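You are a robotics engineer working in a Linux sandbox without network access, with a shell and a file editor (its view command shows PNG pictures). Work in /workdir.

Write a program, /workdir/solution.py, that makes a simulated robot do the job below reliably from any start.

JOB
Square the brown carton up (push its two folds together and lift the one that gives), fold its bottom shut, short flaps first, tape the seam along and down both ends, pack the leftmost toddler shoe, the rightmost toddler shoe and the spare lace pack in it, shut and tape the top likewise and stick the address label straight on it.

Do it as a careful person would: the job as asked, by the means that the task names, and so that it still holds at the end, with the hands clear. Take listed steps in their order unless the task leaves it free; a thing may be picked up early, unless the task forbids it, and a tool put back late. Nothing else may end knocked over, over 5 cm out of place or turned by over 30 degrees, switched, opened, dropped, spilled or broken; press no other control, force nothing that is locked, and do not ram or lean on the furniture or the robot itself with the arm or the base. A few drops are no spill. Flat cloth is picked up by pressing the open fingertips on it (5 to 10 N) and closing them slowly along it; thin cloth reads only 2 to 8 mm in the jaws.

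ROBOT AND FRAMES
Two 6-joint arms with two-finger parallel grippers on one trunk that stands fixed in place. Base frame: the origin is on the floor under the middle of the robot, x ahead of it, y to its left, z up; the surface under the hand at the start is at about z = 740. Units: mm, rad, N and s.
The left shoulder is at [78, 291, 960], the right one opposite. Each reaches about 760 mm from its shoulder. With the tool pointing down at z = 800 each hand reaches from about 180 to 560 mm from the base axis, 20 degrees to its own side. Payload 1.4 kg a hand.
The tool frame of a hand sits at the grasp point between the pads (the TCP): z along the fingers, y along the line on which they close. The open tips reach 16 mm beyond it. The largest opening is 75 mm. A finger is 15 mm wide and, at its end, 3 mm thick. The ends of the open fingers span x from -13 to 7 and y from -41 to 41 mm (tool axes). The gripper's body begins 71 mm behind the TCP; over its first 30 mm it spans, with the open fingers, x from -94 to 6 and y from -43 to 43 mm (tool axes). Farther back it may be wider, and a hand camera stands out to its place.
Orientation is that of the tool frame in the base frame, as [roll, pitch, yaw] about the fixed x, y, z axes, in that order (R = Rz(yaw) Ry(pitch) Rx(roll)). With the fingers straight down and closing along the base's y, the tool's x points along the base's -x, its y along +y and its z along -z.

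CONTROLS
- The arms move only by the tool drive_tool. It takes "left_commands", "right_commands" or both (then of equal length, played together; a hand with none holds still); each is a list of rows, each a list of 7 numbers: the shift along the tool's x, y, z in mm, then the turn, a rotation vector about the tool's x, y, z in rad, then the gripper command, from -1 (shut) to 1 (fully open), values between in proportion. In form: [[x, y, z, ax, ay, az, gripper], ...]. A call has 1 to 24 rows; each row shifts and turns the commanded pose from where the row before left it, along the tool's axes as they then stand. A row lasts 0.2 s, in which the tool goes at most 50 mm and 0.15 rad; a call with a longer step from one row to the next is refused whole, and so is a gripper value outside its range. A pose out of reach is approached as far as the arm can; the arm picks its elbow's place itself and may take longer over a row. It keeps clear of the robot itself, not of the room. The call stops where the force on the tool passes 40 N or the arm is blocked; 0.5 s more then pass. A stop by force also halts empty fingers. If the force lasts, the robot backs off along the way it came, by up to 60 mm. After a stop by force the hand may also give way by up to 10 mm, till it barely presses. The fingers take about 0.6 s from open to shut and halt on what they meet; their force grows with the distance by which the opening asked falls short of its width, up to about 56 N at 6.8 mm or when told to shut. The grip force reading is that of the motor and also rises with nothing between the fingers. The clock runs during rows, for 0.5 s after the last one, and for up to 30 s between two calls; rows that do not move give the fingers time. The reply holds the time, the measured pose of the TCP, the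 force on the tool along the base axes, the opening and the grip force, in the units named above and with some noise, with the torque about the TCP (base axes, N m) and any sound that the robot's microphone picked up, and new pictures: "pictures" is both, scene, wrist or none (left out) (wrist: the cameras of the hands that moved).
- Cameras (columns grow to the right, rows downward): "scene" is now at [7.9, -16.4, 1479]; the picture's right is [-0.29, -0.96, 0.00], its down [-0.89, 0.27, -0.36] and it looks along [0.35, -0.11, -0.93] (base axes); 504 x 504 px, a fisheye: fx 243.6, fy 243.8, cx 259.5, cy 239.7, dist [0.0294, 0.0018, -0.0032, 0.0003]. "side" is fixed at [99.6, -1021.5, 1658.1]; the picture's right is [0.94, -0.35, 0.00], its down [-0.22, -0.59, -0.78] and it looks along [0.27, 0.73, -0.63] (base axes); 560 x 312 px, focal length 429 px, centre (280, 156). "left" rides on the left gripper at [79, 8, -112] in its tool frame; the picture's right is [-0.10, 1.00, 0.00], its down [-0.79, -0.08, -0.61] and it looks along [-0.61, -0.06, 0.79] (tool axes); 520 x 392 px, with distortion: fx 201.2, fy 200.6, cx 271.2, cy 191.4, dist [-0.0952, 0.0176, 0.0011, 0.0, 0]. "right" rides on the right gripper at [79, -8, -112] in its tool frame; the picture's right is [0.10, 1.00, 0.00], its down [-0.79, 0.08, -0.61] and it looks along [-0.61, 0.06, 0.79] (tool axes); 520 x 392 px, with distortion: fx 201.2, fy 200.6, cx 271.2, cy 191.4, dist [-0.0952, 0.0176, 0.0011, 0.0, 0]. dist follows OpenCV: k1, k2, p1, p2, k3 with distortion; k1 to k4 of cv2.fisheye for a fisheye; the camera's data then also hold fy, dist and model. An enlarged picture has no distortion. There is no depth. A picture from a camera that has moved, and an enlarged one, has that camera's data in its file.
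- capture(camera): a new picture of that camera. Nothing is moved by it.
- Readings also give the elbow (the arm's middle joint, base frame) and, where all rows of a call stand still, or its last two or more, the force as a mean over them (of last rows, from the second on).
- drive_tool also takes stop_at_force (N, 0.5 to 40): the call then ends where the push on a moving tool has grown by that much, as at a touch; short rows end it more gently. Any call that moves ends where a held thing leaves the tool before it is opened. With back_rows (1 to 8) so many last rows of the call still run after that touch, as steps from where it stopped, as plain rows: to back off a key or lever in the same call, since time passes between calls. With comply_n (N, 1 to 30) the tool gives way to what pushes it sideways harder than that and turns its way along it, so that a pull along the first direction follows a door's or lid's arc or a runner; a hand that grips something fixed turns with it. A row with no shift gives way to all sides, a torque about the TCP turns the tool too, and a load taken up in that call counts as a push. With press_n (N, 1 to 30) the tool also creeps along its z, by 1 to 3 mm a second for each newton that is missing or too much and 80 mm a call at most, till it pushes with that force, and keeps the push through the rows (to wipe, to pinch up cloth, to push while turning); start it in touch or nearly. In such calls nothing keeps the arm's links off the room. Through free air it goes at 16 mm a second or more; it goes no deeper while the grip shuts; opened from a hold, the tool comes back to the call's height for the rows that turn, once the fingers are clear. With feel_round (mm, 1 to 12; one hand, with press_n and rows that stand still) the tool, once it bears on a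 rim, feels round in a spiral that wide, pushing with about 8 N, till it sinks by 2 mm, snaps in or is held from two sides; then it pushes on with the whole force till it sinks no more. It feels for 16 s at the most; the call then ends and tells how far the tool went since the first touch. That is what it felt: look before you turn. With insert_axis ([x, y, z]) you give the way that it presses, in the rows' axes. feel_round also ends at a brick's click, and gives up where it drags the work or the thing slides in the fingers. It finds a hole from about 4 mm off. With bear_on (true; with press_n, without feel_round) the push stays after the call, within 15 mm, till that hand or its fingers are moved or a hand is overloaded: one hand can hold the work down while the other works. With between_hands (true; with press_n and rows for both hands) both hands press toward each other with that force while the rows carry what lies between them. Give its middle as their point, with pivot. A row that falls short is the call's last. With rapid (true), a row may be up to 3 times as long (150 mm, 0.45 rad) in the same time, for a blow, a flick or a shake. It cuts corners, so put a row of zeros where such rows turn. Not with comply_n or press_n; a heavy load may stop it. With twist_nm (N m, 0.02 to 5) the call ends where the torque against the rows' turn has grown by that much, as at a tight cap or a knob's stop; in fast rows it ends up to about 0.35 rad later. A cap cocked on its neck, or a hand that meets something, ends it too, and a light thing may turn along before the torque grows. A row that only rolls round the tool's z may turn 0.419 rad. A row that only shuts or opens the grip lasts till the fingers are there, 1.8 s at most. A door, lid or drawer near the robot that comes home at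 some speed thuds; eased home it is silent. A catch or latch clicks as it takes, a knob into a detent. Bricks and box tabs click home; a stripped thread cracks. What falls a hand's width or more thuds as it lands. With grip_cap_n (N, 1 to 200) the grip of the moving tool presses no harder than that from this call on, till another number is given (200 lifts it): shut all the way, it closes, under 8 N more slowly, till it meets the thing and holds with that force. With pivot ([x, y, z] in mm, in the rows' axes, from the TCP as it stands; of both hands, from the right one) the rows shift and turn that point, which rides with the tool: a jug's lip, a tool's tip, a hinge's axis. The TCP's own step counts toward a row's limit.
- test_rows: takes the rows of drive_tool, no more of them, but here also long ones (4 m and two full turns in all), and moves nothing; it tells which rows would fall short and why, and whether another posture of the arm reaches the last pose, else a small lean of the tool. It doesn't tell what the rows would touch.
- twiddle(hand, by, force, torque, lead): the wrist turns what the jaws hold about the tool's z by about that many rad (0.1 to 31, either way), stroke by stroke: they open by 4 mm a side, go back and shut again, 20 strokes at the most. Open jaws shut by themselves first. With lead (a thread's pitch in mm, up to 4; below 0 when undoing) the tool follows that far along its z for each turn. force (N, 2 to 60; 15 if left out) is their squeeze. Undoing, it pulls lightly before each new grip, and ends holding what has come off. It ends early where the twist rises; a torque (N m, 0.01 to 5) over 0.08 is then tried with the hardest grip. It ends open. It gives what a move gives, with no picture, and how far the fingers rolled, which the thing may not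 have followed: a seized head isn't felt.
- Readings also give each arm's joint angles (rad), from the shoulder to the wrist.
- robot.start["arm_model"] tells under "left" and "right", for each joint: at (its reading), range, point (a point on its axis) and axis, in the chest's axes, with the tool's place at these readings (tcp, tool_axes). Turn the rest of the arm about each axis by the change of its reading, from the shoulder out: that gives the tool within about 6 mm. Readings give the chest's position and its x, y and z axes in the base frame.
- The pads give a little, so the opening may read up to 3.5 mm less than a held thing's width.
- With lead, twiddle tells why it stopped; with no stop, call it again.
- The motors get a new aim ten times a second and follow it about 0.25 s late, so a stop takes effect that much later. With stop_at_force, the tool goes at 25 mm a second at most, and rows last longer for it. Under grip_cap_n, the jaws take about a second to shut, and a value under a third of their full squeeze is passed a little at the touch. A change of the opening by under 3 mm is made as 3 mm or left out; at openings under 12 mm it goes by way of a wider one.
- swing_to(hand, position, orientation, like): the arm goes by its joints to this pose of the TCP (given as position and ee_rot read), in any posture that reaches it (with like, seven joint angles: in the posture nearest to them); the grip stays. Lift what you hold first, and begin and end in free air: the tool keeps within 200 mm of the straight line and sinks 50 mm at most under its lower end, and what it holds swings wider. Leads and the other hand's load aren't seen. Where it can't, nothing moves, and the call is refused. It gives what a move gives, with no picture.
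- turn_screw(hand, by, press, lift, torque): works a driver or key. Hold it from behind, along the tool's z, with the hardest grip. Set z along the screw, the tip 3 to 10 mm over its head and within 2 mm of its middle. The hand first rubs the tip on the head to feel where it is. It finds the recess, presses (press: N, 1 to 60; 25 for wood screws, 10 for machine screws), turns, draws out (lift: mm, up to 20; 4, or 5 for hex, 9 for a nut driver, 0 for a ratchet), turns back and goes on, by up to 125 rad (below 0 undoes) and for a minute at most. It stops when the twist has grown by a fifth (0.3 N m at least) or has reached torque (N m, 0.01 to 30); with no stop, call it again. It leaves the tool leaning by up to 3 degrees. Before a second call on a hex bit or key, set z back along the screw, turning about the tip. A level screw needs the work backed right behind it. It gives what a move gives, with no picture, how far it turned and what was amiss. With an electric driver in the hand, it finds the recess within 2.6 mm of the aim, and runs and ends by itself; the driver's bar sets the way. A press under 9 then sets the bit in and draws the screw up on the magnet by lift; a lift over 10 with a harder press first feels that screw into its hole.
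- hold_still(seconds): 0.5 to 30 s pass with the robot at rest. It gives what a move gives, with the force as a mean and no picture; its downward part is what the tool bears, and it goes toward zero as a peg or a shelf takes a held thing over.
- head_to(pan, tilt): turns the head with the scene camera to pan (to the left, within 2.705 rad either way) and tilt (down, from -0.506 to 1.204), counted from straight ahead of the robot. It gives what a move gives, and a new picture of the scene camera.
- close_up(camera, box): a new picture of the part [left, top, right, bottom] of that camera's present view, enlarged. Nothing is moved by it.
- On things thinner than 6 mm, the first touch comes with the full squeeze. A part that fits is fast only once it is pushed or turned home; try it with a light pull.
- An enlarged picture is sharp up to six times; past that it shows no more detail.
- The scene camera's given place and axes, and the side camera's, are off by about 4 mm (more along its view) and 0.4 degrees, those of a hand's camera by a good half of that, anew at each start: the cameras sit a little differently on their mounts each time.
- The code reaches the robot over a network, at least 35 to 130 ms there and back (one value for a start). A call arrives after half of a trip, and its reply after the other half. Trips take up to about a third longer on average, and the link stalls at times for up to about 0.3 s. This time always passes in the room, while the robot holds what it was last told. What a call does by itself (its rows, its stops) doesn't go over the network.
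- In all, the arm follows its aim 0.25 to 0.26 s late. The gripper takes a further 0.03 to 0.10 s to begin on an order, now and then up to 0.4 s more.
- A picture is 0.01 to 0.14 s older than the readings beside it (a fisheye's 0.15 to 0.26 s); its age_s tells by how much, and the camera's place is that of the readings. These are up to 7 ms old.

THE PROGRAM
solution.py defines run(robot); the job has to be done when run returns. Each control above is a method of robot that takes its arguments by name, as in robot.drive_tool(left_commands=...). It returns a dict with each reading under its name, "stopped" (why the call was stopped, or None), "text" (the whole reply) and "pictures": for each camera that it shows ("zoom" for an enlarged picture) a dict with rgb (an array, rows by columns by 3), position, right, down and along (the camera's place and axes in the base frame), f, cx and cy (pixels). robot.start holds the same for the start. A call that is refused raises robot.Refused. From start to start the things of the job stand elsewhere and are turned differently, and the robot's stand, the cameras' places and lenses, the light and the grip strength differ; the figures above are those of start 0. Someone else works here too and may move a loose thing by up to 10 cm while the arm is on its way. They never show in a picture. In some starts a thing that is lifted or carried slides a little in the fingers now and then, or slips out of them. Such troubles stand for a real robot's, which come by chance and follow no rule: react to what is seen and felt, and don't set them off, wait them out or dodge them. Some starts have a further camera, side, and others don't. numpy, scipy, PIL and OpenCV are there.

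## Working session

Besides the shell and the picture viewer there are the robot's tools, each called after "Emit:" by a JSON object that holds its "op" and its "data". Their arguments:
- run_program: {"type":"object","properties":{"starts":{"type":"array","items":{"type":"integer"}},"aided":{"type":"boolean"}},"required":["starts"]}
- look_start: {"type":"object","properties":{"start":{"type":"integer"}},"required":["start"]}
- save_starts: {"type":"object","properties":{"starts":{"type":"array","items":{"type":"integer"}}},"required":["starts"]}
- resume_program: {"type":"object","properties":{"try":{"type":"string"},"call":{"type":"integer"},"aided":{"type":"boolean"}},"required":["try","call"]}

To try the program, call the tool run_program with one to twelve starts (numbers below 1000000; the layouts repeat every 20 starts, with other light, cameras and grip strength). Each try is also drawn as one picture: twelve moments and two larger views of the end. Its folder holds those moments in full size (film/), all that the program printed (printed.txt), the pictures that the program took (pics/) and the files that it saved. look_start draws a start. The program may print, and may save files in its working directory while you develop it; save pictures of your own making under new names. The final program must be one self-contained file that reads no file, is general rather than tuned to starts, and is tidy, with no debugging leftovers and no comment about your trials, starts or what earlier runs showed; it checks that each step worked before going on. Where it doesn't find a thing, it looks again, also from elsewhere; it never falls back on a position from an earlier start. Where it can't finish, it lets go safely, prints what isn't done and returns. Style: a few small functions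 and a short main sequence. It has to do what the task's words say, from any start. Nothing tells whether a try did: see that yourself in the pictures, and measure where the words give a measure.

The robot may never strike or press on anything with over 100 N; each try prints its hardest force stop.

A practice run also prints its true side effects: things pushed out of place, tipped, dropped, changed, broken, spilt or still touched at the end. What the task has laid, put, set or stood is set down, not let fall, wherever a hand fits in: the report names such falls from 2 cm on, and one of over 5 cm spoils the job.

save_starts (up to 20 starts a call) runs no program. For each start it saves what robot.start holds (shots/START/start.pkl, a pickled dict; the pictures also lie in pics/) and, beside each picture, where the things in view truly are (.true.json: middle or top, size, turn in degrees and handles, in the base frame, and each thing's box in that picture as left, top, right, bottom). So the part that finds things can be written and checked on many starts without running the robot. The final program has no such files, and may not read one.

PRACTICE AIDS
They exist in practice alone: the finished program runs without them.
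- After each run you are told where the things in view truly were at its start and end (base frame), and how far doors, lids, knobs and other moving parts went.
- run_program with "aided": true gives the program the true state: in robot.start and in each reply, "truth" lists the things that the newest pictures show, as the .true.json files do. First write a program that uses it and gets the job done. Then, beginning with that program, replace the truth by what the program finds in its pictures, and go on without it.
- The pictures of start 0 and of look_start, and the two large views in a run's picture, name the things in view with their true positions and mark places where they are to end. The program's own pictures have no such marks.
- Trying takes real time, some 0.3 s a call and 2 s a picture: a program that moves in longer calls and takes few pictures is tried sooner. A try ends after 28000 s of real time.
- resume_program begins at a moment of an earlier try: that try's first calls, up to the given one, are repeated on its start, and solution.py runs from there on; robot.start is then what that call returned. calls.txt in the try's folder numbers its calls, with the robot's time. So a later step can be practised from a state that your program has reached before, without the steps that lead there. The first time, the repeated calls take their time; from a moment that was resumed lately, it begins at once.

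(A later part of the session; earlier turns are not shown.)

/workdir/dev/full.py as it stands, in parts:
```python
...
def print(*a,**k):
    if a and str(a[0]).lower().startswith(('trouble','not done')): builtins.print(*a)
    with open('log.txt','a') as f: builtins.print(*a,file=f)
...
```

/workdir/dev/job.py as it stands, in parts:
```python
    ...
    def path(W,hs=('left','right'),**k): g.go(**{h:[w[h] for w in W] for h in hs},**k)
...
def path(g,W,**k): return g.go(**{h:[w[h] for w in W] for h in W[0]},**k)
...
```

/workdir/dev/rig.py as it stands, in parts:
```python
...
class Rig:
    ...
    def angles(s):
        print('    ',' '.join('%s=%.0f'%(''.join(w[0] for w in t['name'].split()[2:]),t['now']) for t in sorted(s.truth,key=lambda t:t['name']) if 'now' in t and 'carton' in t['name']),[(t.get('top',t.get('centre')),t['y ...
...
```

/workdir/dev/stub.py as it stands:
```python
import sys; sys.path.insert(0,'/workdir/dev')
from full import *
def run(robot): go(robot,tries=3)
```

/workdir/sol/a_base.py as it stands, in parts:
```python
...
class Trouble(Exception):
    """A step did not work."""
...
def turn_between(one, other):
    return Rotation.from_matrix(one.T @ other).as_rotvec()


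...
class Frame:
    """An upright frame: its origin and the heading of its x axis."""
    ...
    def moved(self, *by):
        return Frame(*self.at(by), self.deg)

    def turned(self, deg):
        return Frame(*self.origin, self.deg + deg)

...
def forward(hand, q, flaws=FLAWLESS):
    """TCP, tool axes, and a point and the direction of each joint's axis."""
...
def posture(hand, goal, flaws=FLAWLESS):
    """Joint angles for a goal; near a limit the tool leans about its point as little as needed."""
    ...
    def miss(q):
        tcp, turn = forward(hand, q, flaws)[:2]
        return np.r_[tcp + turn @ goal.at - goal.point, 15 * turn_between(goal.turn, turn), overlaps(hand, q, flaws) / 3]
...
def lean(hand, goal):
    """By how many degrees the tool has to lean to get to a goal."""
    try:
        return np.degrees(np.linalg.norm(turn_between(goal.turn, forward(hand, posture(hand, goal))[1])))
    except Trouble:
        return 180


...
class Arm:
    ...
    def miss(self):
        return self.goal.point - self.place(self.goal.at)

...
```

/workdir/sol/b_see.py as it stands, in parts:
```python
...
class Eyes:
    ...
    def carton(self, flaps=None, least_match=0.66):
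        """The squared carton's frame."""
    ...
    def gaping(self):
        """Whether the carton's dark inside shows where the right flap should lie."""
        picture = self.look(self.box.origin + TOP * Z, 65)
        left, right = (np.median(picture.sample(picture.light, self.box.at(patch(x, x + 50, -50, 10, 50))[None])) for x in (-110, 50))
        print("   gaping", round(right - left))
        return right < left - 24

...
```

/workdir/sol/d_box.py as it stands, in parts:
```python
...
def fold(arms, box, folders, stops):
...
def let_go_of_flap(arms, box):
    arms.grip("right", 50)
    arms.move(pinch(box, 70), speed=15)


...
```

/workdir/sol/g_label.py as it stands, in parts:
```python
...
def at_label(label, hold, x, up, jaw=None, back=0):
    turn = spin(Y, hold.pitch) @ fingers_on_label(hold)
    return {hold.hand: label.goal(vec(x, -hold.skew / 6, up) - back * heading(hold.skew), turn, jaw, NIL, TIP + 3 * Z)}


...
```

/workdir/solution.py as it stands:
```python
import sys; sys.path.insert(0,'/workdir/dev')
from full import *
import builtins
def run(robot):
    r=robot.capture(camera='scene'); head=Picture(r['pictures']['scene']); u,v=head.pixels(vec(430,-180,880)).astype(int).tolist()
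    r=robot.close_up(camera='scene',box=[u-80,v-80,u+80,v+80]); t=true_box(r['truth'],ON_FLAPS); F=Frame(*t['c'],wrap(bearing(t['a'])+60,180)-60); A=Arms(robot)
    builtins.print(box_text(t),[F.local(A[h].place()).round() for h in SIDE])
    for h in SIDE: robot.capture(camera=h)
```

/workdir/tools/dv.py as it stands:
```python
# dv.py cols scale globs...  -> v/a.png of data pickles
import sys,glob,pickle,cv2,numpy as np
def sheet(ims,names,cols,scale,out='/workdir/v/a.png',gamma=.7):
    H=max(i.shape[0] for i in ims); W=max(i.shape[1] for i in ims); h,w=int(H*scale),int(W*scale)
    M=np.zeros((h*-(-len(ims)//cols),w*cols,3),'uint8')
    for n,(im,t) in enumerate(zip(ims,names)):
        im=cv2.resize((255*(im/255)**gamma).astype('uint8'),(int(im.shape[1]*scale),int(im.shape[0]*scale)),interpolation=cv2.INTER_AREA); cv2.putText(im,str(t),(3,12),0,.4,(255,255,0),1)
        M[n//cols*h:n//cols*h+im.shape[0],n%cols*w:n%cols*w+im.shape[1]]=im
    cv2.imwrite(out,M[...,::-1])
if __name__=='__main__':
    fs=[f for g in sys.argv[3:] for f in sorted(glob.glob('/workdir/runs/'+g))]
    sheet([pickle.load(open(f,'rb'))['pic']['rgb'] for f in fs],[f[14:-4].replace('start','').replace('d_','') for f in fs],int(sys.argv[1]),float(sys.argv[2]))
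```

```bash
cd /workdir && for r in 104_start185 110_start222 110_start231 104_start187; do sed -n '/== 16fold/,/== 18roll/p' runs/$r/log.txt | grep -v "# fold [5-9][05] " | sed "s/array(//g; s/[]()',[]/ /g; s/  */ /g" | cut -c1-110; done;  sed -n '/== 4stand/,/== 5fold/p' runs/104_start199/log.txt | sed "s/array(//g; s/[]()',[]/ /g; s/  */ /g" | cut -c1-110; ls runs/110_start231/d_4[3-9]*spy* runs/105_start206/d_1[2-5]* runs/104_start199/d_1[2-5]*
```

```text
== 16fold_right_flap: call 526 t950
 box 381 -260 793 -62 th88 fb89 lb90 lt50 rt95
 box 385 -258 793 -62 th88 bb90 fb89 lb90 lt50 rt95
 box 372 -264 793 -70 th88 bb90 fb89 lb90 lt50 rt95
 box 368 -266 793 -71 th88 bb90 fb89 lb90 lt50 rt95
# fold 97 l -1. 2. -0. -3.9 0.2 1.2 r -3. -2. -1. -0.1 -0.1 -2.3 
 > 349 -272 793 -74 th88 bb90 fb89 lb90 lt92 rt95
 > 381 -264 810 -71 th88 bt67 fb89 lb90 lt101 rb90 rt95
# roll 1.4 -18.1 -34.6 4.8
== 17roll_flap: call 555 t1000
 box 365 -261 793 -72 th88 bt42 fb90 lb90 lt84 rt94
 box 367 -260 793 -71 th88 bb90 bt42 fb90 lb90 lt84 rt94 q1.00/0.78
 > 374 -259 793 -66 th89 bb90 bt38 fb90 ft84 lb90 lt89 rt94
# roll 0.5 3.1 -2.3 3.0
== 18roll_flap: call 569 t1031
== 16fold_right_flap: call 531 t1007
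 box 394 -235 793 -59 th88 fb90 lb90 lt50 rt95
 box 396 -232 793 -60 th88 bb90 fb90 lb90 lt50 rt95
 box 380 -260 793 -69 th88 bb90 fb90 lb90 lt50 rt95
 box 362 -267 793 -72 th88 bb90 fb90 lb90 lt50 rt95
# fold 97 l 0. -2. -0. -2.5 -2.2 0.8 r -1. 1. 2. 0.5 -0.2 -0.5 
 > 353 -270 793 -74 th88 bb90 fb90 lb90 lt94 rt95
 ! 551 left hand out of reach approached as far as the arm can: row 12 row 12: the arm would meet the robot s 
 ! 552 left hand out of reach approached as far as the arm can: row 1 row 1: the arm would meet the robot s bo
 ! 553 left hand out of reach approached as far as the arm can: row 1 row 1: the arm would meet the robot s bo
 > 366 -266 804 -72 th88 bt62 fb90 lb90 lt101 rb90 rt95
# roll 5.2 -18.1 -32.4 4.4
== 17roll_flap: call 561 t1058
 box 363 -256 792 -71 th88 bt36 fb90 lb90 lt83 rt95
 box 367 -254 792 -71 th88 bb90 bt35 fb90 lb90 lt83 rt95 q1.00/0.77
 box 368 -260 792 -71 th88 bb90 bt35 fb90 lb90 lt83 rt95 q1.00/0.77
 > 371 -266 793 -69 th90 bb90 bt28 fb90 ft84 lb90 lt89 rt95
# roll 1.1 6. -4.6 3.1
== 18roll_flap: call 577 t1092
== 16fold_right_flap: call 474 t897
 box 414 -213 792 -54 th88 lt48
 box 416 -211 792 -54 th88 bb90 fb90 lb90 lt48 rt94
 box 420 -233 792 -62 th88 bb90 fb90 lb90 lt48 rt94
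 box 398 -243 793 -66 th88 bb90 fb90 lb90 lt48 rt94
# fold 97 l -1. -1. -2. -6.7 -2.1 0.8 r -1. -1. 1. 1.3 -0.3 -2.6 
 > 383 -248 792 -68 th88 bb90 fb90 lb90 lt91 rt94
 ! 497 left hand out of reach approached as far as the arm can: row 10 row 10: the arm would meet the robot s 
 ! 498 left hand out of reach approached as far as the arm can: row 1 row 1: the arm would meet the robot s bo
 > 406 -242 807 -65 th88 bt65 fb90 lb90 lt101 rb90 rt94
# roll 1.9 -17. -32.4 4.7
== 17roll_flap: call 506 t951
 box 397 -234 792 -65 th88 bt39 fb90 lb90 lt84 rt94
 box 399 -232 792 -65 th88 bb90 bt39 fb90 lb90 lt84 rt94 q1.00/0.77
 box 405 -238 793 -66 th88 bb90 bt39 fb90 lb90 lt84 rt94 q1.00/0.76
 > 408 -241 792 -62 th90 bb90 bt33 fb90 ft84 lb90 lt89 rt94
# roll 1.7 8.7 -3. 2.9
== 18roll_flap: call 522 t985
== 16fold_right_flap: call 528 t939
 box 424 -171 792 -50 th88 lt50
 box 426 -169 792 -50 th88 bb90 fb90 lb90 lt50 rt89
 box 376 -258 793 -68 th88 bb90 fb90 lb90 lt50 rt89
 box 362 -264 793 -72 th88 bb90 fb90 lb90 lt50 rt89
# fold 97 l -1. -0. -3. -1.9 -1.8 -1.1 r -2. -1. 1. 0.1 -0.3 -2.3 
 > 352 -267 792 -74 th88 bb90 fb90 lb90 lt92 rt89
 ! 551 left hand out of reach approached as far as the arm can: row 8 row 8: the arm would meet the robot s bo
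 > 364 -259 792 -74 th88 bt68 fb90 lb90 lt95 rb90 rt89
# roll 3.5 -14.2 -21.5 3.2
== 17roll_flap: call 558 t988
 box 364 -256 792 -71 th88 bt31 fb90 lb90 lt82 rt89
 box 365 -256 792 -71 th88 bb90 bt31 fb90 lb90 lt82 rt89 q1.00/0.78
 box 367 -260 793 -71 th88 bb90 bt31 fb90 lb90 lt82 rt89 q1.00/0.78
 > 370 -266 793 -69 th91 bb90 bt28 fb90 ft84 lb90 lt89 rt90
# roll 1.3 4.1 -2.9 3.2
== 18roll_flap: call 576 t1023
== 4stand_up: call 98 t207
 box 432 -142 876 -41 th86 bb-7
 box 441 -140 876 -44 th88 bb-7 lb22
# fold 0 l 1. 0. 1. 0.7 -0.5 -0.3 r 3. -2. 0. -0.8 -0. 0.5 
# fold 16 l -4. 0. -2. 0.3 -0.3 -0. r -6. 3. -0. 0.7 -0.3 0.4 
# fold 35 l 5. 0. 5. 3. -0.8 -0.1 r -2. -3. -0. -3.6 -0.2 0.5 
# fold 55 l 5. 0. 5. 7.3 -1. -3.2 r 0. -0. 1. -8.5 -1. 1.6 
# fold 75 l 6. 1. -3. 7.2 -1. -5.6 r -0. 0. 1. -7.7 -1. 1.7 
# fold 90 l -2. 0. 1. 5. -0.9 -5.3 r 4. 1. -2. -7.2 -0.6 1. 
# fold 108 l -9. 1. 2. 0.7 -0.6 -3.2 r 33. 1. 0. -0.7 -0.8 0.6 
# fold 126 l -20. 2. -14. -3.7 -0.3 -2.4 r 23. 4. 1. 6.4 -0.5 0. 
# fold 144 l -31. 4. -20. -8.6 0.1 -1.3 r 19. 4. 1. 11. -0.1 -0.3 
# fold 158 l -39. 1. -16. -11.2 0.2 -0.3 r 17. 4. 1. 15.4 0. -0.5 
 > 412 -120 877 -43 th89 bb-7 lb96 rb-7
== 5fold_left_flap: call 135 t276
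runs/104_start199/d_132_spy.pkl
runs/104_start199/d_136_box.pkl
runs/104_start199/d_151_spy.pkl
runs/105_start206/d_121_box.pkl
runs/105_start206/d_128_box.pkl
runs/105_start206/d_149_spy.pkl
runs/105_start206/d_153_box.pkl
runs/110_start231/d_449_spy.pkl
runs/110_start231/d_471_spy.pkl
runs/110_start231/d_495_spy.pkl
```

```bash
cd /workdir && tools/e <<'E'
sub(D,'''def fold(arms, box, folders, stops):
''','''def fold(arms, box, folders, stops):
    """Push short flaps in through these angles. Tell whether they went all the way."""
''')
sub(D,'''    spy("box")


def let_spring''','''    spy("box")
    return max(np.linalg.norm(arms[hand].miss()) for hand in SIDE) < 32


def let_spring''')
sub(D,'''    fold(arms, box, [left_folder], TO_SQUARE + PAST_SQUARE)
    let_spring(arms, box, [left_folder], 158)
    let_go_of_flap(arms, box)
''','''    folded = fold(arms, box, [left_folder], TO_SQUARE + PAST_SQUARE)
    let_spring(arms, box, [left_folder], 158)
    let_go_of_flap(arms, box)
    if not folded and box.origin[2] == ON_BOTTOM:       # a bottom flap is bent once more, with the right one
        raise Trouble("the left flap doesn't go down")
''')
sub(D,'''    fold(arms, box, [right_folder], TO_SQUARE + [96])
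''','''    folded = fold(arms, box, [right_folder], TO_SQUARE + [96])
''')
sub(D,'''        fold(arms, box, [left_folder, right_folder], [25''','''        folded = fold(arms, box, [left_folder, right_folder], [25''')
sub(D,'''    if eyes.carton((90, 70, 0, 0)).origin[2] == ON_FLAPS and eyes.gaping():
        raise Trouble("the right flap hasn't stayed down")''','''    if eyes.carton((90, 70, 0, 0)).origin[2] == ON_FLAPS and eyes.gaping() or not folded:
        raise Trouble("the short flaps aren't down")''')
E
for r in 110_start229 110_start232 110_start231; do sed -n '/== 19tape/,$p' runs/$r/log.txt | cut -c1-130; done
```

```text
lint done
== 19tape: call 614 t1147
   Hold(hand='right', skew=60, camera=-90, dip=36, pitch=10)
   label from [-4. -9. 14.] 0.3 0.73
   opening -41.0 0.0
    label [(-38, -14, 131, 4, 33, [892.0, 955.0])]
   held [48.8 24.6  0.9 12.2] 0.79
    label [(19, -43, 126, 7, 59, [868.0, 969.0])]
    label [(15, -51, 69, -6, 0, [845.0, 878.0])]
    label [(8, -50, 53, -7, 0, [845.0, 845.0])]
   ! 648 right hand out of reach, approached as far as the arm can: row 2 (row 2: the arm would meet the robot's body; short by 4.
    label [(8, -50, 53, -7, 0, [845.0, 845.0])]
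   box (411,-208,792,-51) th89 ft90 lt90 q1.00/0.66
== 20stick_label: call 655 t1235
    label [(8, -50, 53, -7, 0, [845.0, 845.0])]
== 21press_label: call 672 t1276
    > (411,-208,792,-51) th89 ft90 lt90
== 19tape: call 598 t1100
   Hold(hand='right', skew=60, camera=-90, dip=36, pitch=10)
   label from [-3. -4. 17.] 0.3 0.76
   opening -41.0 0.3
    label [(-45, -28, 136, -14, 28, [902.0, 954.0])]
   held [ 36.3  21.6 -13.1  12.4] 0.87
    label [(13, -48, 132, 0, 59, [874.0, 973.0])]
    label [(8, -50, 73, -2, 9, [845.0, 884.0])]
    label [(-1, -51, 58, -1, 8, [845.0, 854.0])]
    label [(-2, -50, 54, -1, 1, [845.0, 846.0])]
   box (429,-181,792,-47) th90 ft89 q1.00/0.66
== 20stick_label: call 638 t1174
    label [(-2, -50, 54, -1, 1, [845.0, 847.0])]
== 21press_label: call 655 t1214
    > (429,-181,792,-47) th90 ft89
== 19tape: call 635 t1171
   Hold(hand='left', skew=0, camera=90, dip=0, pitch=15)
   label from [-2. -0.  9.] -1.2 0.74
   opening -38.0 0.4
    label [(-43, -26, 131, 2, 28, [900.0, 947.0])]
   held [40.7  0.4  0.5 12.5] 0.88
    label [(22, -39, 133, 2, 50, [883.0, 967.0])]
    label [(14, -40, 67, 2, 5, [845.0, 873.0])]
    label [(9, -41, 55, 1, 5, [845.0, 849.0])]
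    label [(9, -40, 53, 2, 0, [845.0, 846.0])]
   box (409,-215,792,-52) th90 ft90 lt90 q1.00/0.67
== 20stick_label: call 672 t1232
    label [(9, -40, 53, 2, 0, [845.0, 846.0])]
== 21press_label: call 689 t1273
    > (409,-215,792,-52) th90 ft90 lt90
```

```bash
cd /workdir && cat > /tmp/a.py <<'E'
import sys; sys.path.insert(0,'/workdir/dev')
from harness import *
for box,aside,deg in((Frame(411,-208,ON_BOTTOM,-51),24.6,.9),(Frame(429,-181,ON_BOTTOM,-47),21.6,-13.1)):
    hold=Hold('right',60,-90,0,12)
    top=box.moved(0,-41-aside+(hold.skew-deg)/6,TOP); hold=hold._replace(skew=hold.skew-deg,pitch=48)
    for x,up in((-9,112),(-10, 76), (-20, 54), (-30, 32), (-36, 15)):
        g=at_label(top,hold,x,up)['right']; q=posture('right',g); T=forward('right',q)[1]
        print(up,round(lean('right',g),1),np.degrees(box.turn.T@g.turn@turn_between(g.turn,T)).round(1),q.round(2))
E
python /tmp/a.py; ls runs/110_start229/d_6[1-5]*; python tools/dv.py 4 .75 '110_start229/d_6[2-5]*spy.pkl' '110_start229/d_6[2-5]*right.pkl' '110_start229/d_6[2-5]*held.pkl'
```

```text
112 0.0 [ 0. -0.  0.] [ 0.3 -0.8  2.9 -0.1  1.6 -0.8]
76 0.0 [-0.  0.  0.] [ 0.3 -0.7  3.  -0.3  1.6 -0.8]
54 4.1 [-3.7  1.8 -0.4] [ 0.4 -0.7  3.  -0.3  1.6 -0.8]
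32 8.2 [-7.4  3.3 -1.4] [ 0.4 -0.5  3.  -0.3  1.7 -0.7]
15 11.1 [-10.    4.   -2.5] [ 0.5 -0.4  3.  -0.4  1.8 -0.7]
112 0.0 [-0. -0.  0.] [ 0.1 -0.6  3.  -0.5  1.1 -0.9]
76 4.5 [-4.   1.7  1. ] [ 0.1 -0.5  3.  -0.6  1.1 -0.9]
54 9.0 [-8.1  3.4  2. ] [ 0.1 -0.4  3.  -0.6  1.1 -0.9]
32 13.2 [-11.9   5.    2.9] [ 0.2 -0.3  3.  -0.6  1.2 -0.9]
15 16.1 [-14.5   6.1   3.5] [ 0.2 -0.2  3.  -0.6  1.2 -0.9]
runs/110_start229/d_613_box.pkl
runs/110_start229/d_615_box.pkl
runs/110_start229/d_616_label.pkl
runs/110_start229/d_627_right.pkl
runs/110_start229/d_633_spy.pkl
runs/110_start229/d_634_held.pkl
runs/110_start229/d_637_right.pkl
runs/110_start229/d_638_spy.pkl
runs/110_start229/d_640_spy.pkl
runs/110_start229/d_647_spy.pkl
runs/110_start229/d_653_spy.pkl
runs/110_start229/d_654_box.pkl
runs/110_start229/d_655_stucklabel.pkl
runs/110_start229/d_656_box.pkl
runs/110_start229/d_657_stucklabel.pklTraceback (most recent call last):
  File "/workdir/tools/dv.py", line 12, in <module>
    sheet([pickle.load(open(f,'rb'))['pic']['rgb'] for f in fs],[f[14:-4].replace('start','').replace('d_','') for f in fs],int(sys.argv[1]),float(sys.argv[2]))
           ~~~~~~~~~~~^^^^^^^^^^^^^^
ModuleNotFoundError: No module named 'S'
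```

View /workdir/v/a.png

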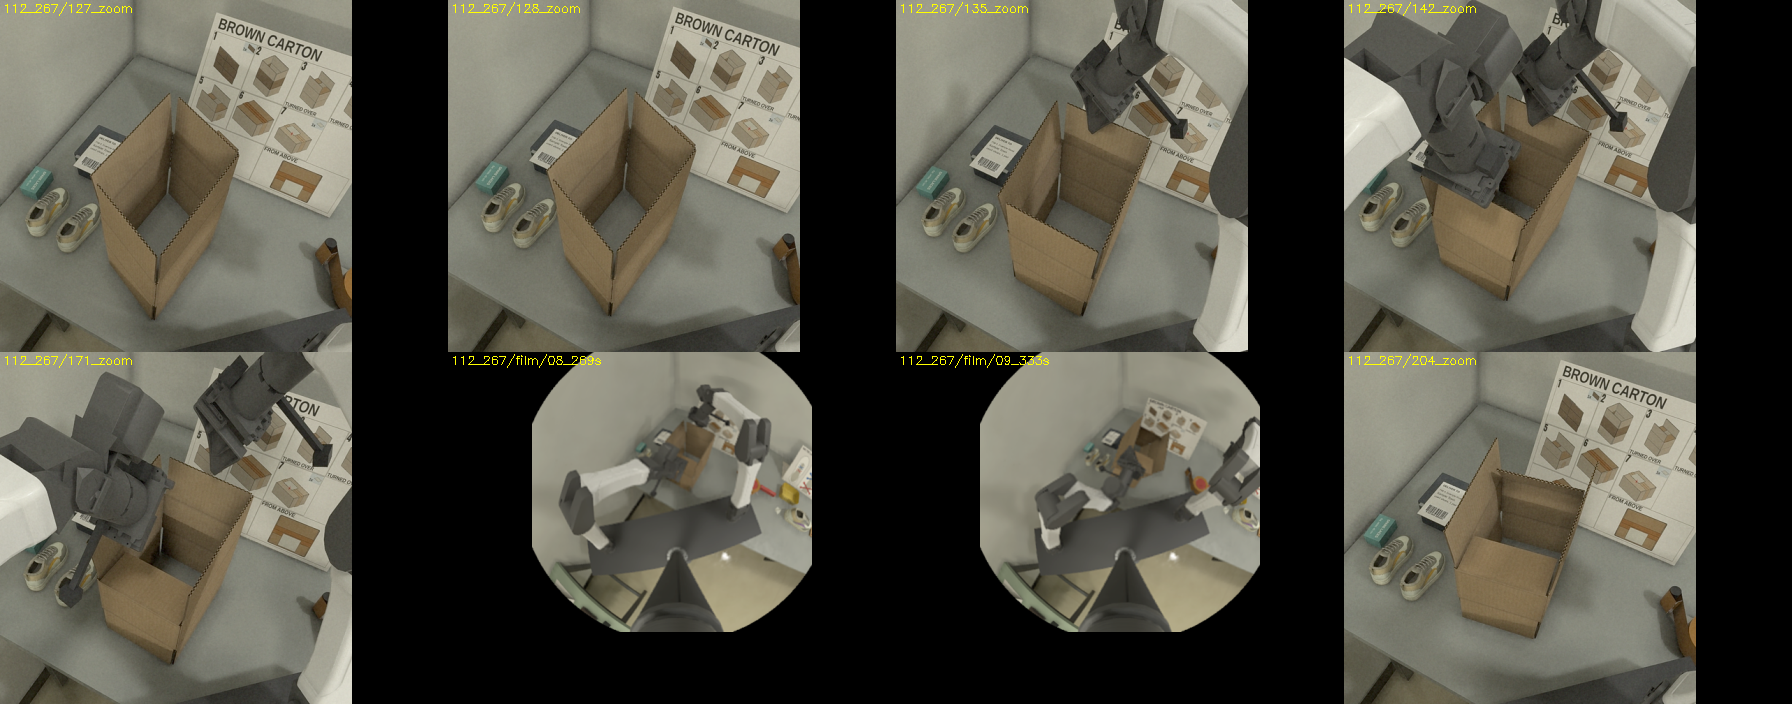

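```bash
cd /workdir && sed -i "s/^if __name__=='__main__':/if __name__=='__main__':\n    sys.path.insert(0,'\/workdir\/dev'); import harness/" tools/dv.py && tools/e <<'E'
sub(G,'''    return eyes.box.moved(0, -41 - aside + (hold.skew - deg) / 6, TOP), hold._replace(skew=hold.skew - deg, pitch=38 + abs(hold.skew) / 6)
''','''    twist = 3 * (hold.hand == "right")       # so near its own arm, this hand leans and turns the label back
    top = eyes.box.moved(0, -41 - aside + (hold.skew - deg) / 6, TOP).turned(twist)
    return top, hold._replace(skew=hold.skew - deg, pitch=38 + abs(hold.skew) / 6)
''')
E
cp dev/stub.py solution.py
```

```text
lint done
```

Emit:
{"op": "run_program", "data": {"starts": [273,293,264,284,262,269,287,263,274,265,272,277], "aided": true}}

```text
start 273: the program ran to its end; ended at 1247 s after 691 calls; force stops 0; side effects: none; picture: runs/114_start273/film.png
truly, at the start (base frame, mm): brown carton middle [396.0, 23.0, 742.0], turned -75.0 degrees; toddler shoe middle [363.0, 347.0, 771.0], turned -113.0 degrees; brown carton inside top [353.0, 11.0, 828.0], turned -75.0 degrees; toddler shoe middle [344.0, 223.0, 771.0], turned -93.0 degrees; spare lace pack middle [221.0, 252.0, 754.0], turned 59.0 degrees; address label middle [562.0, 134.0, 815.0], turned -97.0 degrees; brown carton left bottom flap middle [300.0, 33.0, 749.0], turned to 0.0 degrees (shut 90.0, open 0.0); brown carton front bottom flap middle [305.0, -2.0, 742.0], turned to 0.0 degrees (shut 90.0, open 0.0); brown carton left wall middle [387.0, 57.0, 749.0], turned to 2.0 degrees (shut 90.0, open 0.0); brown carton back bottom flap middle [349.0, -166.0, 752.0], turned to 0.0 degrees (shut 90.0, open 0.0); brown carton back wall middle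 [440.0, -142.0, 752.0], turned to 178.0 degrees (shut 90.0, open 0.0); brown carton left top flap middle [474.0, 80.0, 749.0], turned to 0.0 degrees (shut 90.0, open 0.0); brown carton front top flap middle [487.0, 47.0, 742.0], turned to 0.0 degrees (shut 90.0, open 0.0); brown carton back top flap middle [530.0, -118.0, 752.0], turned to 0.0 degrees (shut 90.0, open 0.0); label feeder middle [588.0, 131.0, 777.0], turned -97.0 degrees
truly, at the end (base frame, mm): brown carton middle [358.0, -157.0, 792.0], turned 135.0 degrees; toddler shoe middle [468.0, -91.0, 778.0], turned -142.0 degrees; brown carton inside top [419.0, -95.0, 748.0], turned 135.0 degrees; toddler shoe middle [421.0, -150.0, 779.0], turned -133.0 degrees; spare lace pack middle [477.0, -147.0, 788.0], turned -45.0 degrees; address label middle [386.0, -123.0, 845.0], turned -134.0 degrees; brown carton right wall middle [332.0, -9.0, 792.0], turned to 89.1 degrees (shut 90.0, open 0.0); shoe wipe middle [378.0, -657.0, 747.0], its own corners [[369.0, -652.0, 749.0], [375.0, -662.0, 744.0], [388.0, -664.0, 746.0], [385.0, -656.0, 741.0]], 49% lying open; brown carton right top flap middle [363.0, -39.0, 837.0], turned to 92.5 degrees (shut 90.0, open 0.0)
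truly, parts that move: brown carton left bottom flap turns from 90 (shut) to 0 (open) degrees: 0 at the start, 0 to 163.7 on the way, 89.7 at the end; brown carton front bottom flap turns from 90 (shut) to 0 (open) degrees: 0 at the start, -1.5 to 90.5 on the way, 90 at the end; brown carton left wall turns from 90 (shut) to 0 (open) degrees: 2 at the start, 2 to 135 on the way, 89.1 at the end; brown carton back bottom flap turns from 90 (shut) to 0 (open) degrees: 0 at the start, -28.3 to 90.4 on the way, 90 at the end; brown carton back wall turns from 90 (shut) to 0 (open) degrees: 178 at the start, 45 to 178 on the way, 90.9 at the end; brown carton left top flap turns from 90 (shut) to 0 (open) degrees: 0 at the start, -13.6 to 94.1 on the way, 89.9 at the end; brown carton front top flap turns from 90 (shut) to 0 (open) degrees: 0 at the start, -4.9 to 90.3 on the way, 90.1 at the end; brown carton back top flap turns from 90 (shut) to 0 (open) degrees: 0 at the start, -0.8 to 90.3 on the way, 90.2 at the end
Trouble: an arm fell short

start 293: the program ran to its end; ended at 1185 s after 655 calls; force stops 0; side effects: none; picture: runs/114_start293/film.png
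truly, at the start (base frame, mm): brown carton middle [396.0, 22.0, 742.0], turned -75.0 degrees; toddler shoe middle [363.0, 347.0, 771.0], turned -113.0 degrees; brown carton inside top [353.0, 11.0, 828.0], turned -75.0 degrees; toddler shoe middle [344.0, 223.0, 771.0], turned -94.0 degrees; spare lace pack middle [221.0, 252.0, 754.0], turned 59.0 degrees; address label middle [562.0, 134.0, 815.0], turned -97.0 degrees; brown carton left bottom flap middle [300.0, 33.0, 749.0], turned to 0.0 degrees (shut 90.0, open 0.0); brown carton front bottom flap middle [305.0, -2.0, 742.0], turned to 0.0 degrees (shut 90.0, open 0.0); brown carton left wall middle [387.0, 56.0, 749.0], turned to 2.0 degrees (shut 90.0, open 0.0); brown carton back bottom flap middle [349.0, -166.0, 752.0], turned to 0.0 degrees (shut 90.0, open 0.0); brown carton back wall middle [440.0, -142.0, 752.0], turned to 178.0 degrees (shut 90.0, open 0.0); brown carton left top flap middle [474.0, 79.0, 749.0], turned to 0.0 degrees (shut 90.0, open 0.0); brown carton front top flap middle [487.0, 47.0, 742.0], turned to 0.0 degrees (shut 90.0, open 0.0); brown carton back top flap middle [530.0, -118.0, 752.0], turned to 0.0 degrees (shut 90.0, open 0.0); label feeder middle [588.0, 131.0, 777.0], turned -97.0 degrees
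truly, at the end (base frame, mm): brown carton middle [361.0, -146.0, 793.0], turned 134.0 degrees; toddler shoe middle [464.0, -57.0, 779.0], turned -118.0 degrees; brown carton inside top [423.0, -85.0, 748.0], turned 134.0 degrees; toddler shoe middle [421.0, -135.0, 779.0], turned -136.0 degrees; spare lace pack middle [470.0, -126.0, 770.0], turned -44.0 degrees; address label middle [562.0, 134.0, 815.0], turned -97.0 degrees; brown carton right wall middle [337.0, 3.0, 793.0], turned to 89.0 degrees (shut 90.0, open 0.0); brown carton right top flap middle [366.0, -26.0, 853.0], turned to 72.0 degrees (shut 90.0, open 0.0); shoe wipe middle [378.0, -657.0, 747.0], its own corners [[369.0, -652.0, 749.0], [374.0, -662.0, 744.0], [388.0, -664.0, 746.0], [385.0, -656.0, 741.0]], 49% lying open; brown carton front top flap middle [361.0, -147.0, 886.0], turned to -1.3 degrees (shut 90.0, open 0.0); brown carton back top flap middle [484.0, -22.0, 886.0], turned to -0.7 degrees (shut 90.0, open 0.0)
truly, parts that move: brown carton left bottom flap turns from 90 (shut) to 0 (open) degrees: 0 at the start, 0 to 163.7 on the way, 89.7 at the end; brown carton front bottom flap turns from 90 (shut) to 0 (open) degrees: 0 at the start, 0 to 90.5 on the way, 89.9 at the end; brown carton left wall turns from 90 (shut) to 0 (open) degrees: 2 at the start, 2 to 135 on the way, 89 at the end; brown carton back bottom flap turns from 90 (shut) to 0 (open) degrees: 0 at the start, -28.3 to 90.4 on the way, 89.9 at the end; brown carton back wall turns from 90 (shut) to 0 (open) degrees: 178 at the start, 45 to 178 on the way, 91 at the end; brown carton left top flap turns from 90 (shut) to 0 (open) degrees: 0 at the start, -11.9 to 4.7 on the way, 0.9 at the end; brown carton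 front top flap turns from 90 (shut) to 0 (open) degrees: 0 at the start, -1.5 to 1.9 on the way, -1.3 at the end; brown carton back top flap turns from 90 (shut) to 0 (open) degrees: 0 at the start, -0.8 to 1.8 on the way, -0.7 at the end
Trouble: an arm fell short
Trouble: the left flap doesn't go down
Trouble: the left flap doesn't go down
Trouble: the left flap doesn't go down
Trouble: the left flap doesn't go down
Trouble: the left flap doesn't go down
Trouble: the left flap doesn't go down
TROUBLE gave up

start 264: the program ran to its end; ended at 337 s after 183 calls; force stops 0; side effects: none; picture: runs/114_start264/film.png
truly, at the start (base frame, mm): toddler shoe middle [625.0, 13.0, 771.0], turned -142.0 degrees; brown carton inside top [355.0, -106.0, 828.0], turned -145.0 degrees; toddler shoe middle [551.0, -38.0, 771.0], turned -148.0 degrees; spare lace pack middle [563.0, 138.0, 754.0], turned -80.0 degrees; address label middle [675.0, -147.0, 815.0], turned -145.0 degrees; brown carton front top flap middle [434.0, -220.0, 742.0], turned to 0.0 degrees (shut 90.0, open 0.0); brown carton left top flap middle [460.0, -197.0, 749.0], turned to 0.0 degrees (shut 90.0, open 0.0); brown carton back top flap middle [294.0, -317.0, 752.0], turned to 0.0 degrees (shut 90.0, open 0.0); brown carton left wall middle [409.0, -123.0, 749.0], turned to 2.0 degrees (shut 90.0, open 0.0); brown carton back wall middle [241.0, -239.0, 752.0], turned to 178.0 degrees (shut 90.0, open 0.0); brown carton front bottom flap middle [327.0, -66.0, 742.0], turned to 0.0 degrees (shut 90.0, open 0.0); brown carton left bottom flap middle [359.0, -49.0, 749.0], turned to 0.0 degrees (shut 90.0, open 0.0); brown carton back bottom flap middle [187.0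, -162.0, 752.0], turned to 0.0 degrees (shut 90.0, open 0.0); label feeder middle [689.0, -168.0, 777.0], turned -145.0 degrees; carton leaflet middle [553.0, -544.0, 873.0], turned -145.0 degrees; red tape gun middle [107.0, -543.0, 769.0], turned 35.0 degrees
truly, at the end (base frame, mm): brown carton middle [318.0, -61.0, 742.0], turned -85.0 degrees; toddler shoe middle [625.0, 13.0, 771.0], turned -142.0 degrees; brown carton inside top [273.0, -65.0, 828.0], turned -85.0 degrees; toddler shoe middle [551.0, -38.0, 771.0], turned -148.0 degrees; spare lace pack middle [563.0, 138.0, 754.0], turned -80.0 degrees; address label middle [675.0, -147.0, 815.0], turned -145.0 degrees; red tape gun middle [107.0, -543.0, 769.0], turned 35.0 degrees; brown carton right bottom flap middle [243.0, -240.0, 811.0], turned to -0.0 degrees (shut 90.0, open 0.0); brown carton left bottom flap middle [222.0, 2.0, 813.0], turned to 0.3 degrees (shut 90.0, open 0.0); brown carton left wall middle [311.0, 10.0, 813.0], turned to 53.7 degrees (shut 90.0, open 0.0); brown carton back bottom flap middle [233.0, -169.0, 883.0], turned to 0.0 degrees (shut 90.0, open 0.0); brown carton left top flap middle [401.0, 17.0, 813.0], turned to 1.2 degrees (shut 90.0, open 0.0); brown carton back wall middle [326.0, -161.0, 883.0], turned to 126.3 degrees (shut 90.0, open 0.0); shoe wipe middle [-105.0, -617.0, 747.0], its own corners [[-107.0, -607.0, 749.0], [-111.0, -618.0, 744.0], [-103.0, -629.0, 746.0], [-99.0, -622.0, 741.0]], 49% lying open; brown carton right top flap middle [422.0, -224.0, 811.0], turned to -0.1 degrees (shut 90.0, open 0.0); carton leaflet middle [553.0, -544.0, 873.0], turned -145.0 degrees
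truly, parts that move: brown carton front top flap turns from 90 (shut) to 0 (open) degrees: 0 at the start, 0 to 0.3 on the way, 0.3 at the end; brown carton left top flap turns from 90 (shut) to 0 (open) degrees: 0 at the start, 0 to 4.7 on the way, 1.2 at the end; brown carton back top flap turns from 90 (shut) to 0 (open) degrees: 0 at the start, -0.1 to 0.5 on the way, -0.1 at the end; brown carton left wall turns from 90 (shut) to 0 (open) degrees: 2 at the start, 2 to 115.5 on the way, 53.7 at the end; brown carton back wall turns from 90 (shut) to 0 (open) degrees: 178 at the start, 64.5 to 178 on the way, 126.3 at the end; brown carton front bottom flap turns from 90 (shut) to 0 (open) degrees: 0 at the start, 0 to 0 on the way, 0 at the end; brown carton left bottom flap turns from 90 (shut) to 0 (open) degrees: 0 at the start, 0 to 0.4 on the way, 0.3 at the end; brown carton back bottom flap turns from 90 (shut) to 0 (open) degrees: 0 at the start, 0 to 0 on the way, 0 at the end
Trouble: the left hand missed the flap
Trouble: the left hand missed the flap
Trouble: the left hand missed the flap
Trouble: the left hand missed the flap
Trouble: the left hand missed the flap
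Trouble: the left hand missed the flap
TROUBLE gave up

start 284: the program ran to its end; ended at 1178 s after 664 calls; force stops 0; side effects: none; picture: runs/114_start284/film.png
truly, at the start (base frame, mm): toddler shoe middle [625.0, 13.0, 771.0], turned -142.0 degrees; brown carton inside top [355.0, -106.0, 828.0], turned -145.0 degrees; toddler shoe middle [551.0, -38.0, 771.0], turned -148.0 degrees; spare lace pack middle [563.0, 138.0, 754.0], turned -80.0 degrees; address label middle [675.0, -147.0, 815.0], turned -145.0 degrees; brown carton back wall middle [241.0, -239.0, 752.0], turned to 178.0 degrees (shut 90.0, open 0.0); brown carton left wall middle [409.0, -123.0, 749.0], turned to 2.0 degrees (shut 90.0, open 0.0); brown carton back top flap middle [294.0, -317.0, 752.0], turned to 0.0 degrees (shut 90.0, open 0.0); brown carton front top flap middle [434.0, -220.0, 742.0], turned to 0.0 degrees (shut 90.0, open 0.0); brown carton left top flap middle [460.0, -197.0, 749.0], turned to 0.0 degrees (shut 90.0, open 0.0); brown carton back bottom flap middle [187.0, -162.0, 752.0], turned to 0.0 degrees (shut 90.0, open 0.0); brown carton front bottom flap middle [327.0, -66.0, 742.0], turned to 0.0 degrees (shut 90.0, open 0.0); brown carton left bottom flap middle [359.0, -49.0, 749.0], turned to 0.0 degrees (shut 90.0, open 0.0); label feeder middle [689.0, -168.0, 777.0], turned -145.0 degrees; carton leaflet middle [553.0, -544.0, 873.0], turned -145.0 degrees; red tape gun middle [107.0, -543.0, 769.0], turned 35.0 degrees
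truly, at the end (base frame, mm): brown carton middle [367.0, -245.0, 792.0], turned 133.0 degrees; toddler shoe middle [490.0, -179.0, 779.0], turned -133.0 degrees; brown carton inside top [431.0, -186.0, 748.0], turned 133.0 degrees; toddler shoe middle [433.0, -241.0, 778.0], turned -139.0 degrees; spare lace pack middle [487.0, -228.0, 775.0], turned -43.0 degrees; address label middle [404.0, -219.0, 845.0], turned -136.0 degrees; red tape gun middle [108.0, -547.0, 769.0], turned 34.0 degrees; brown carton front top flap middle [399.0, -216.0, 843.0], turned to 89.7 degrees (shut 90.0, open 0.0); shoe wipe middle [-105.0, -617.0, 747.0], its own corners [[-107.0, -607.0, 749.0], [-111.0, -618.0, 744.0], [-103.0, -629.0, 746.0], [-99.0, -622.0, 741.0]], 49% lying open; carton leaflet middle [553.0, -544.0, 873.0], turned -145.0 degrees
truly, parts that move: brown carton back wall turns from 90 (shut) to 0 (open) degrees: 178 at the start, 45 to 178 on the way, 90.6 at the end; brown carton left wall turns from 90 (shut) to 0 (open) degrees: 2 at the start, 2 to 135 on the way, 89.4 at the end; brown carton back top flap turns from 90 (shut) to 0 (open) degrees: 0 at the start, -1.7 to 90.3 on the way, 90.2 at the end; brown carton front top flap turns from 90 (shut) to 0 (open) degrees: 0 at the start, -5.2 to 89.8 on the way, 89.7 at the end; brown carton left top flap turns from 90 (shut) to 0 (open) degrees: 0 at the start, -2.5 to 105.9 on the way, 89.9 at the end; brown carton back bottom flap turns from 90 (shut) to 0 (open) degrees: 0 at the start, -30.3 to 90.3 on the way, 90 at the end; brown carton front bottom flap turns from 90 (shut) to 0 (open) degrees: 0 at the start, 0 to 90.2 on the way, 90 at the end; brown carton left bottom flap turns from 90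 (shut) to 0 (open) degrees: 0 at the start, 0 to 162.6 on the way, 89.7 at the end

start 262: the program ran to its end; ended at 831 s after 449 calls; force stops 0; side effects: none; picture: runs/114_start262/film.png
truly, at the start (base frame, mm): toddler shoe middle [526.0, -23.0, 771.0], turned -140.0 degrees; brown carton inside top [263.0, -156.0, 828.0], turned -143.0 degrees; toddler shoe middle [455.0, -77.0, 771.0], turned -146.0 degrees; spare lace pack middle [412.0, 104.0, 754.0], turned 46.0 degrees; address label middle [584.0, -180.0, 815.0], turned -143.0 degrees; brown carton front top flap middle [347.0, -266.0, 742.0], turned to 0.0 degrees (shut 90.0, open 0.0); brown carton left top flap middle [372.0, -241.0, 749.0], turned to 0.0 degrees (shut 90.0, open 0.0); brown carton left wall middle [318.0, -170.0, 749.0], turned to 2.0 degrees (shut 90.0, open 0.0); brown carton left bottom flap middle [263.0, -98.0, 749.0], turned to 0.0 degrees (shut 90.0, open 0.0); brown carton back top flap middle [212.0, -369.0, 752.0], turned to 0.0 degrees (shut 90.0, open 0.0); brown carton back wall middle [155.0, -294.0, 752.0], turned to 178.0 degrees (shut 90.0, open 0.0); brown carton front bottom flap middle [233.0, -116.0, 742.0], turned to 0.0 degrees (shut 90.0, open 0.0); brown carton back bottom flap middle [98.0, -220.0, 752.0], turned to 0.0 degrees (shut 90.0, open 0.0); label feeder middle [599.0, -201.0, 777.0], turned -143.0 degrees; carton leaflet middle [482.0, -583.0, 873.0], turned -143.0 degrees
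truly, at the end (base frame, mm): brown carton middle [304.0, -399.0, 792.0], turned 117.0 degrees; toddler shoe middle [526.0, -23.0, 771.0], turned -140.0 degrees; brown carton inside top [381.0, -360.0, 748.0], turned 117.0 degrees; toddler shoe middle [466.0, -53.0, 771.0], turned -142.0 degrees; spare lace pack middle [412.0, 104.0, 754.0], turned 46.0 degrees; address label middle [584.0, -180.0, 815.0], turned -143.0 degrees; brown carton front top flap middle [304.0, -399.0, 886.0], turned to -0.1 degrees (shut 90.0, open 0.0); red tape gun middle [38.0, -605.0, 769.0], turned 36.0 degrees; brown carton left top flap middle [436.0, -466.0, 882.0], turned to -1.4 degrees (shut 90.0, open 0.0); brown carton right top flap middle [325.0, -249.0, 882.0], turned to 1.4 degrees (shut 90.0, open 0.0); brown carton left wall middle [435.0, -465.0, 792.0], turned to 87.8 degrees (shut 90.0, open 0.0); brown carton front bottom flap middle [343.0, -379.0, 742.0], turned to 90.1 degrees (shut 90.0, open 0.0); brown carton back top flap middle [455.0, -315.0, 886.0], turned to 1.1 degrees (shut 90.0, open 0.0); carton leaflet middle [490.0, -589.0, 873.0], turned -143.0 degrees; brown carton right wall middle [325.0, -248.0, 792.0], turned to 87.8 degrees (shut 90.0, open 0.0); brown carton left bottom flap middle [414.0, -427.0, 746.0], turned to 89.9 degrees (shut 90.0, open 0.0)
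truly, parts that move: brown carton front top flap turns from 90 (shut) to 0 (open) degrees: 0 at the start, -0.1 to 1.6 on the way, -0.1 at the end; brown carton left top flap turns from 90 (shut) to 0 (open) degrees: 0 at the start, -1.8 to 4.2 on the way, -1.4 at the end; brown carton left wall turns from 90 (shut) to 0 (open) degrees: 2 at the start, 2 to 135 on the way, 87.8 at the end; brown carton left bottom flap turns from 90 (shut) to 0 (open) degrees: 0 at the start, 0 to 158.5 on the way, 89.9 at the end; brown carton back top flap turns from 90 (shut) to 0 (open) degrees: 0 at the start, -1.6 to 2.3 on the way, 1.1 at the end; brown carton back wall turns from 90 (shut) to 0 (open) degrees: 178 at the start, 45 to 178 on the way, 92.2 at the end; brown carton front bottom flap turns from 90 (shut) to 0 (open) degrees: 0 at the start, -0.8 to 90.3 on the way, 90.1 at the end; brown carton back bottom flap turns from 90 (shut) to 0 (open) degrees: 0 at the start, -30.1 to 90.3 on the way, 90.2 at the end
Trouble: the flat carton doesn't come free
Trouble: the right hand missed the flap
Trouble: an arm fell short
Trouble: an arm fell short
Trouble: an arm fell short
Trouble: an arm fell short
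Trouble: an arm fell short
TROUBLE gave up

start 269: the program ran to its end; ended at 1210 s after 664 calls; force stops 0; side effects: none; picture: runs/114_start269/film.png
truly, at the start (base frame, mm): toddler shoe middle [691.0, -25.0, 771.0], turned -150.0 degrees; brown carton inside top [324.0, -48.0, 828.0], turned -142.0 degrees; toddler shoe middle [583.0, -84.0, 771.0], turned -173.0 degrees; spare lace pack middle [580.0, 84.0, 754.0], turned -132.0 degrees; address label middle [711.0, -232.0, 815.0], turned -180.0 degrees; brown carton back wall middle [219.0, -188.0, 752.0], turned to 178.0 degrees (shut 90.0, open 0.0); brown carton back top flap middle [277.0, -262.0, 752.0], turned to 0.0 degrees (shut 90.0, open 0.0); brown carton left bottom flap middle [323.0, 10.0, 749.0], turned to 0.0 degrees (shut 90.0, open 0.0); brown carton front bottom flap middle [293.0, -9.0, 742.0], turned to 0.0 degrees (shut 90.0, open 0.0); brown carton front top flap middle [410.0, -156.0, 742.0], turned to 0.0 degrees (shut 90.0, open 0.0); brown carton back bottom flap middle [160.0, -115.0, 752.0], turned to 0.0 degrees (shut 90.0, open 0.0); brown carton left wall middle [379.0, -61.0, 749.0], turned to 2.0 degrees (shut 90.0, open 0.0); brown carton left top flap middle [435.0, -131.0, 749.0], turned to 0.0 degrees (shut 90.0, open 0.0); red tape gun middle [248.0, -510.0, 769.0], turned 21.0 degrees
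truly, at the end (base frame, mm): brown carton middle [347.0, -266.0, 792.0], turned 129.0 degrees; toddler shoe middle [476.0, -223.0, 779.0], turned -146.0 degrees; brown carton inside top [415.0, -211.0, 748.0], turned 129.0 degrees; toddler shoe middle [417.0, -268.0, 779.0], turned -148.0 degrees; spare lace pack middle [466.0, -267.0, 787.0], turned 124.0 degrees; address label middle [381.0, -250.0, 846.0], turned -139.0 degrees; red tape gun middle [251.0, -512.0, 769.0], turned 20.0 degrees; brown carton front top flap middle [381.0, -239.0, 843.0], turned to 89.5 degrees (shut 90.0, open 0.0); shoe wipe middle [-85.0, -610.0, 747.0], its own corners [[-87.0, -600.0, 749.0], [-91.0, -610.0, 744.0], [-84.0, -622.0, 746.0], [-79.0, -615.0, 741.0]], 49% lying open; brown carton left top flap middle [463.0, -272.0, 839.0], turned to 89.9 degrees (shut 90.0, open 0.0)
truly, parts that move: brown carton back wall turns from 90 (shut) to 0 (open) degrees: 178 at the start, 45 to 178 on the way, 90.7 at the end; brown carton back top flap turns from 90 (shut) to 0 (open) degrees: 0 at the start, -0.6 to 90.3 on the way, 90.2 at the end; brown carton left bottom flap turns from 90 (shut) to 0 (open) degrees: 0 at the start, 0 to 161.7 on the way, 89.7 at the end; brown carton front bottom flap turns from 90 (shut) to 0 (open) degrees: 0 at the start, -1 to 90 on the way, 90 at the end; brown carton front top flap turns from 90 (shut) to 0 (open) degrees: 0 at the start, 0 to 89.7 on the way, 89.5 at the end; brown carton back bottom flap turns from 90 (shut) to 0 (open) degrees: 0 at the start, -26.2 to 90.3 on the way, 90 at the end; brown carton left wall turns from 90 (shut) to 0 (open) degrees: 2 at the start, 2 to 135 on the way, 89.3 at the end; brown carton left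 top flap turns from 90 (shut) to 0 (open) degrees: 0 at the start, -3.8 to 95.1 on the way, 89.9 at the end

start 287: the program ran to its end; ended at 1196 s after 667 calls; force stops 0; side effects: none; picture: runs/114_start287/film.png
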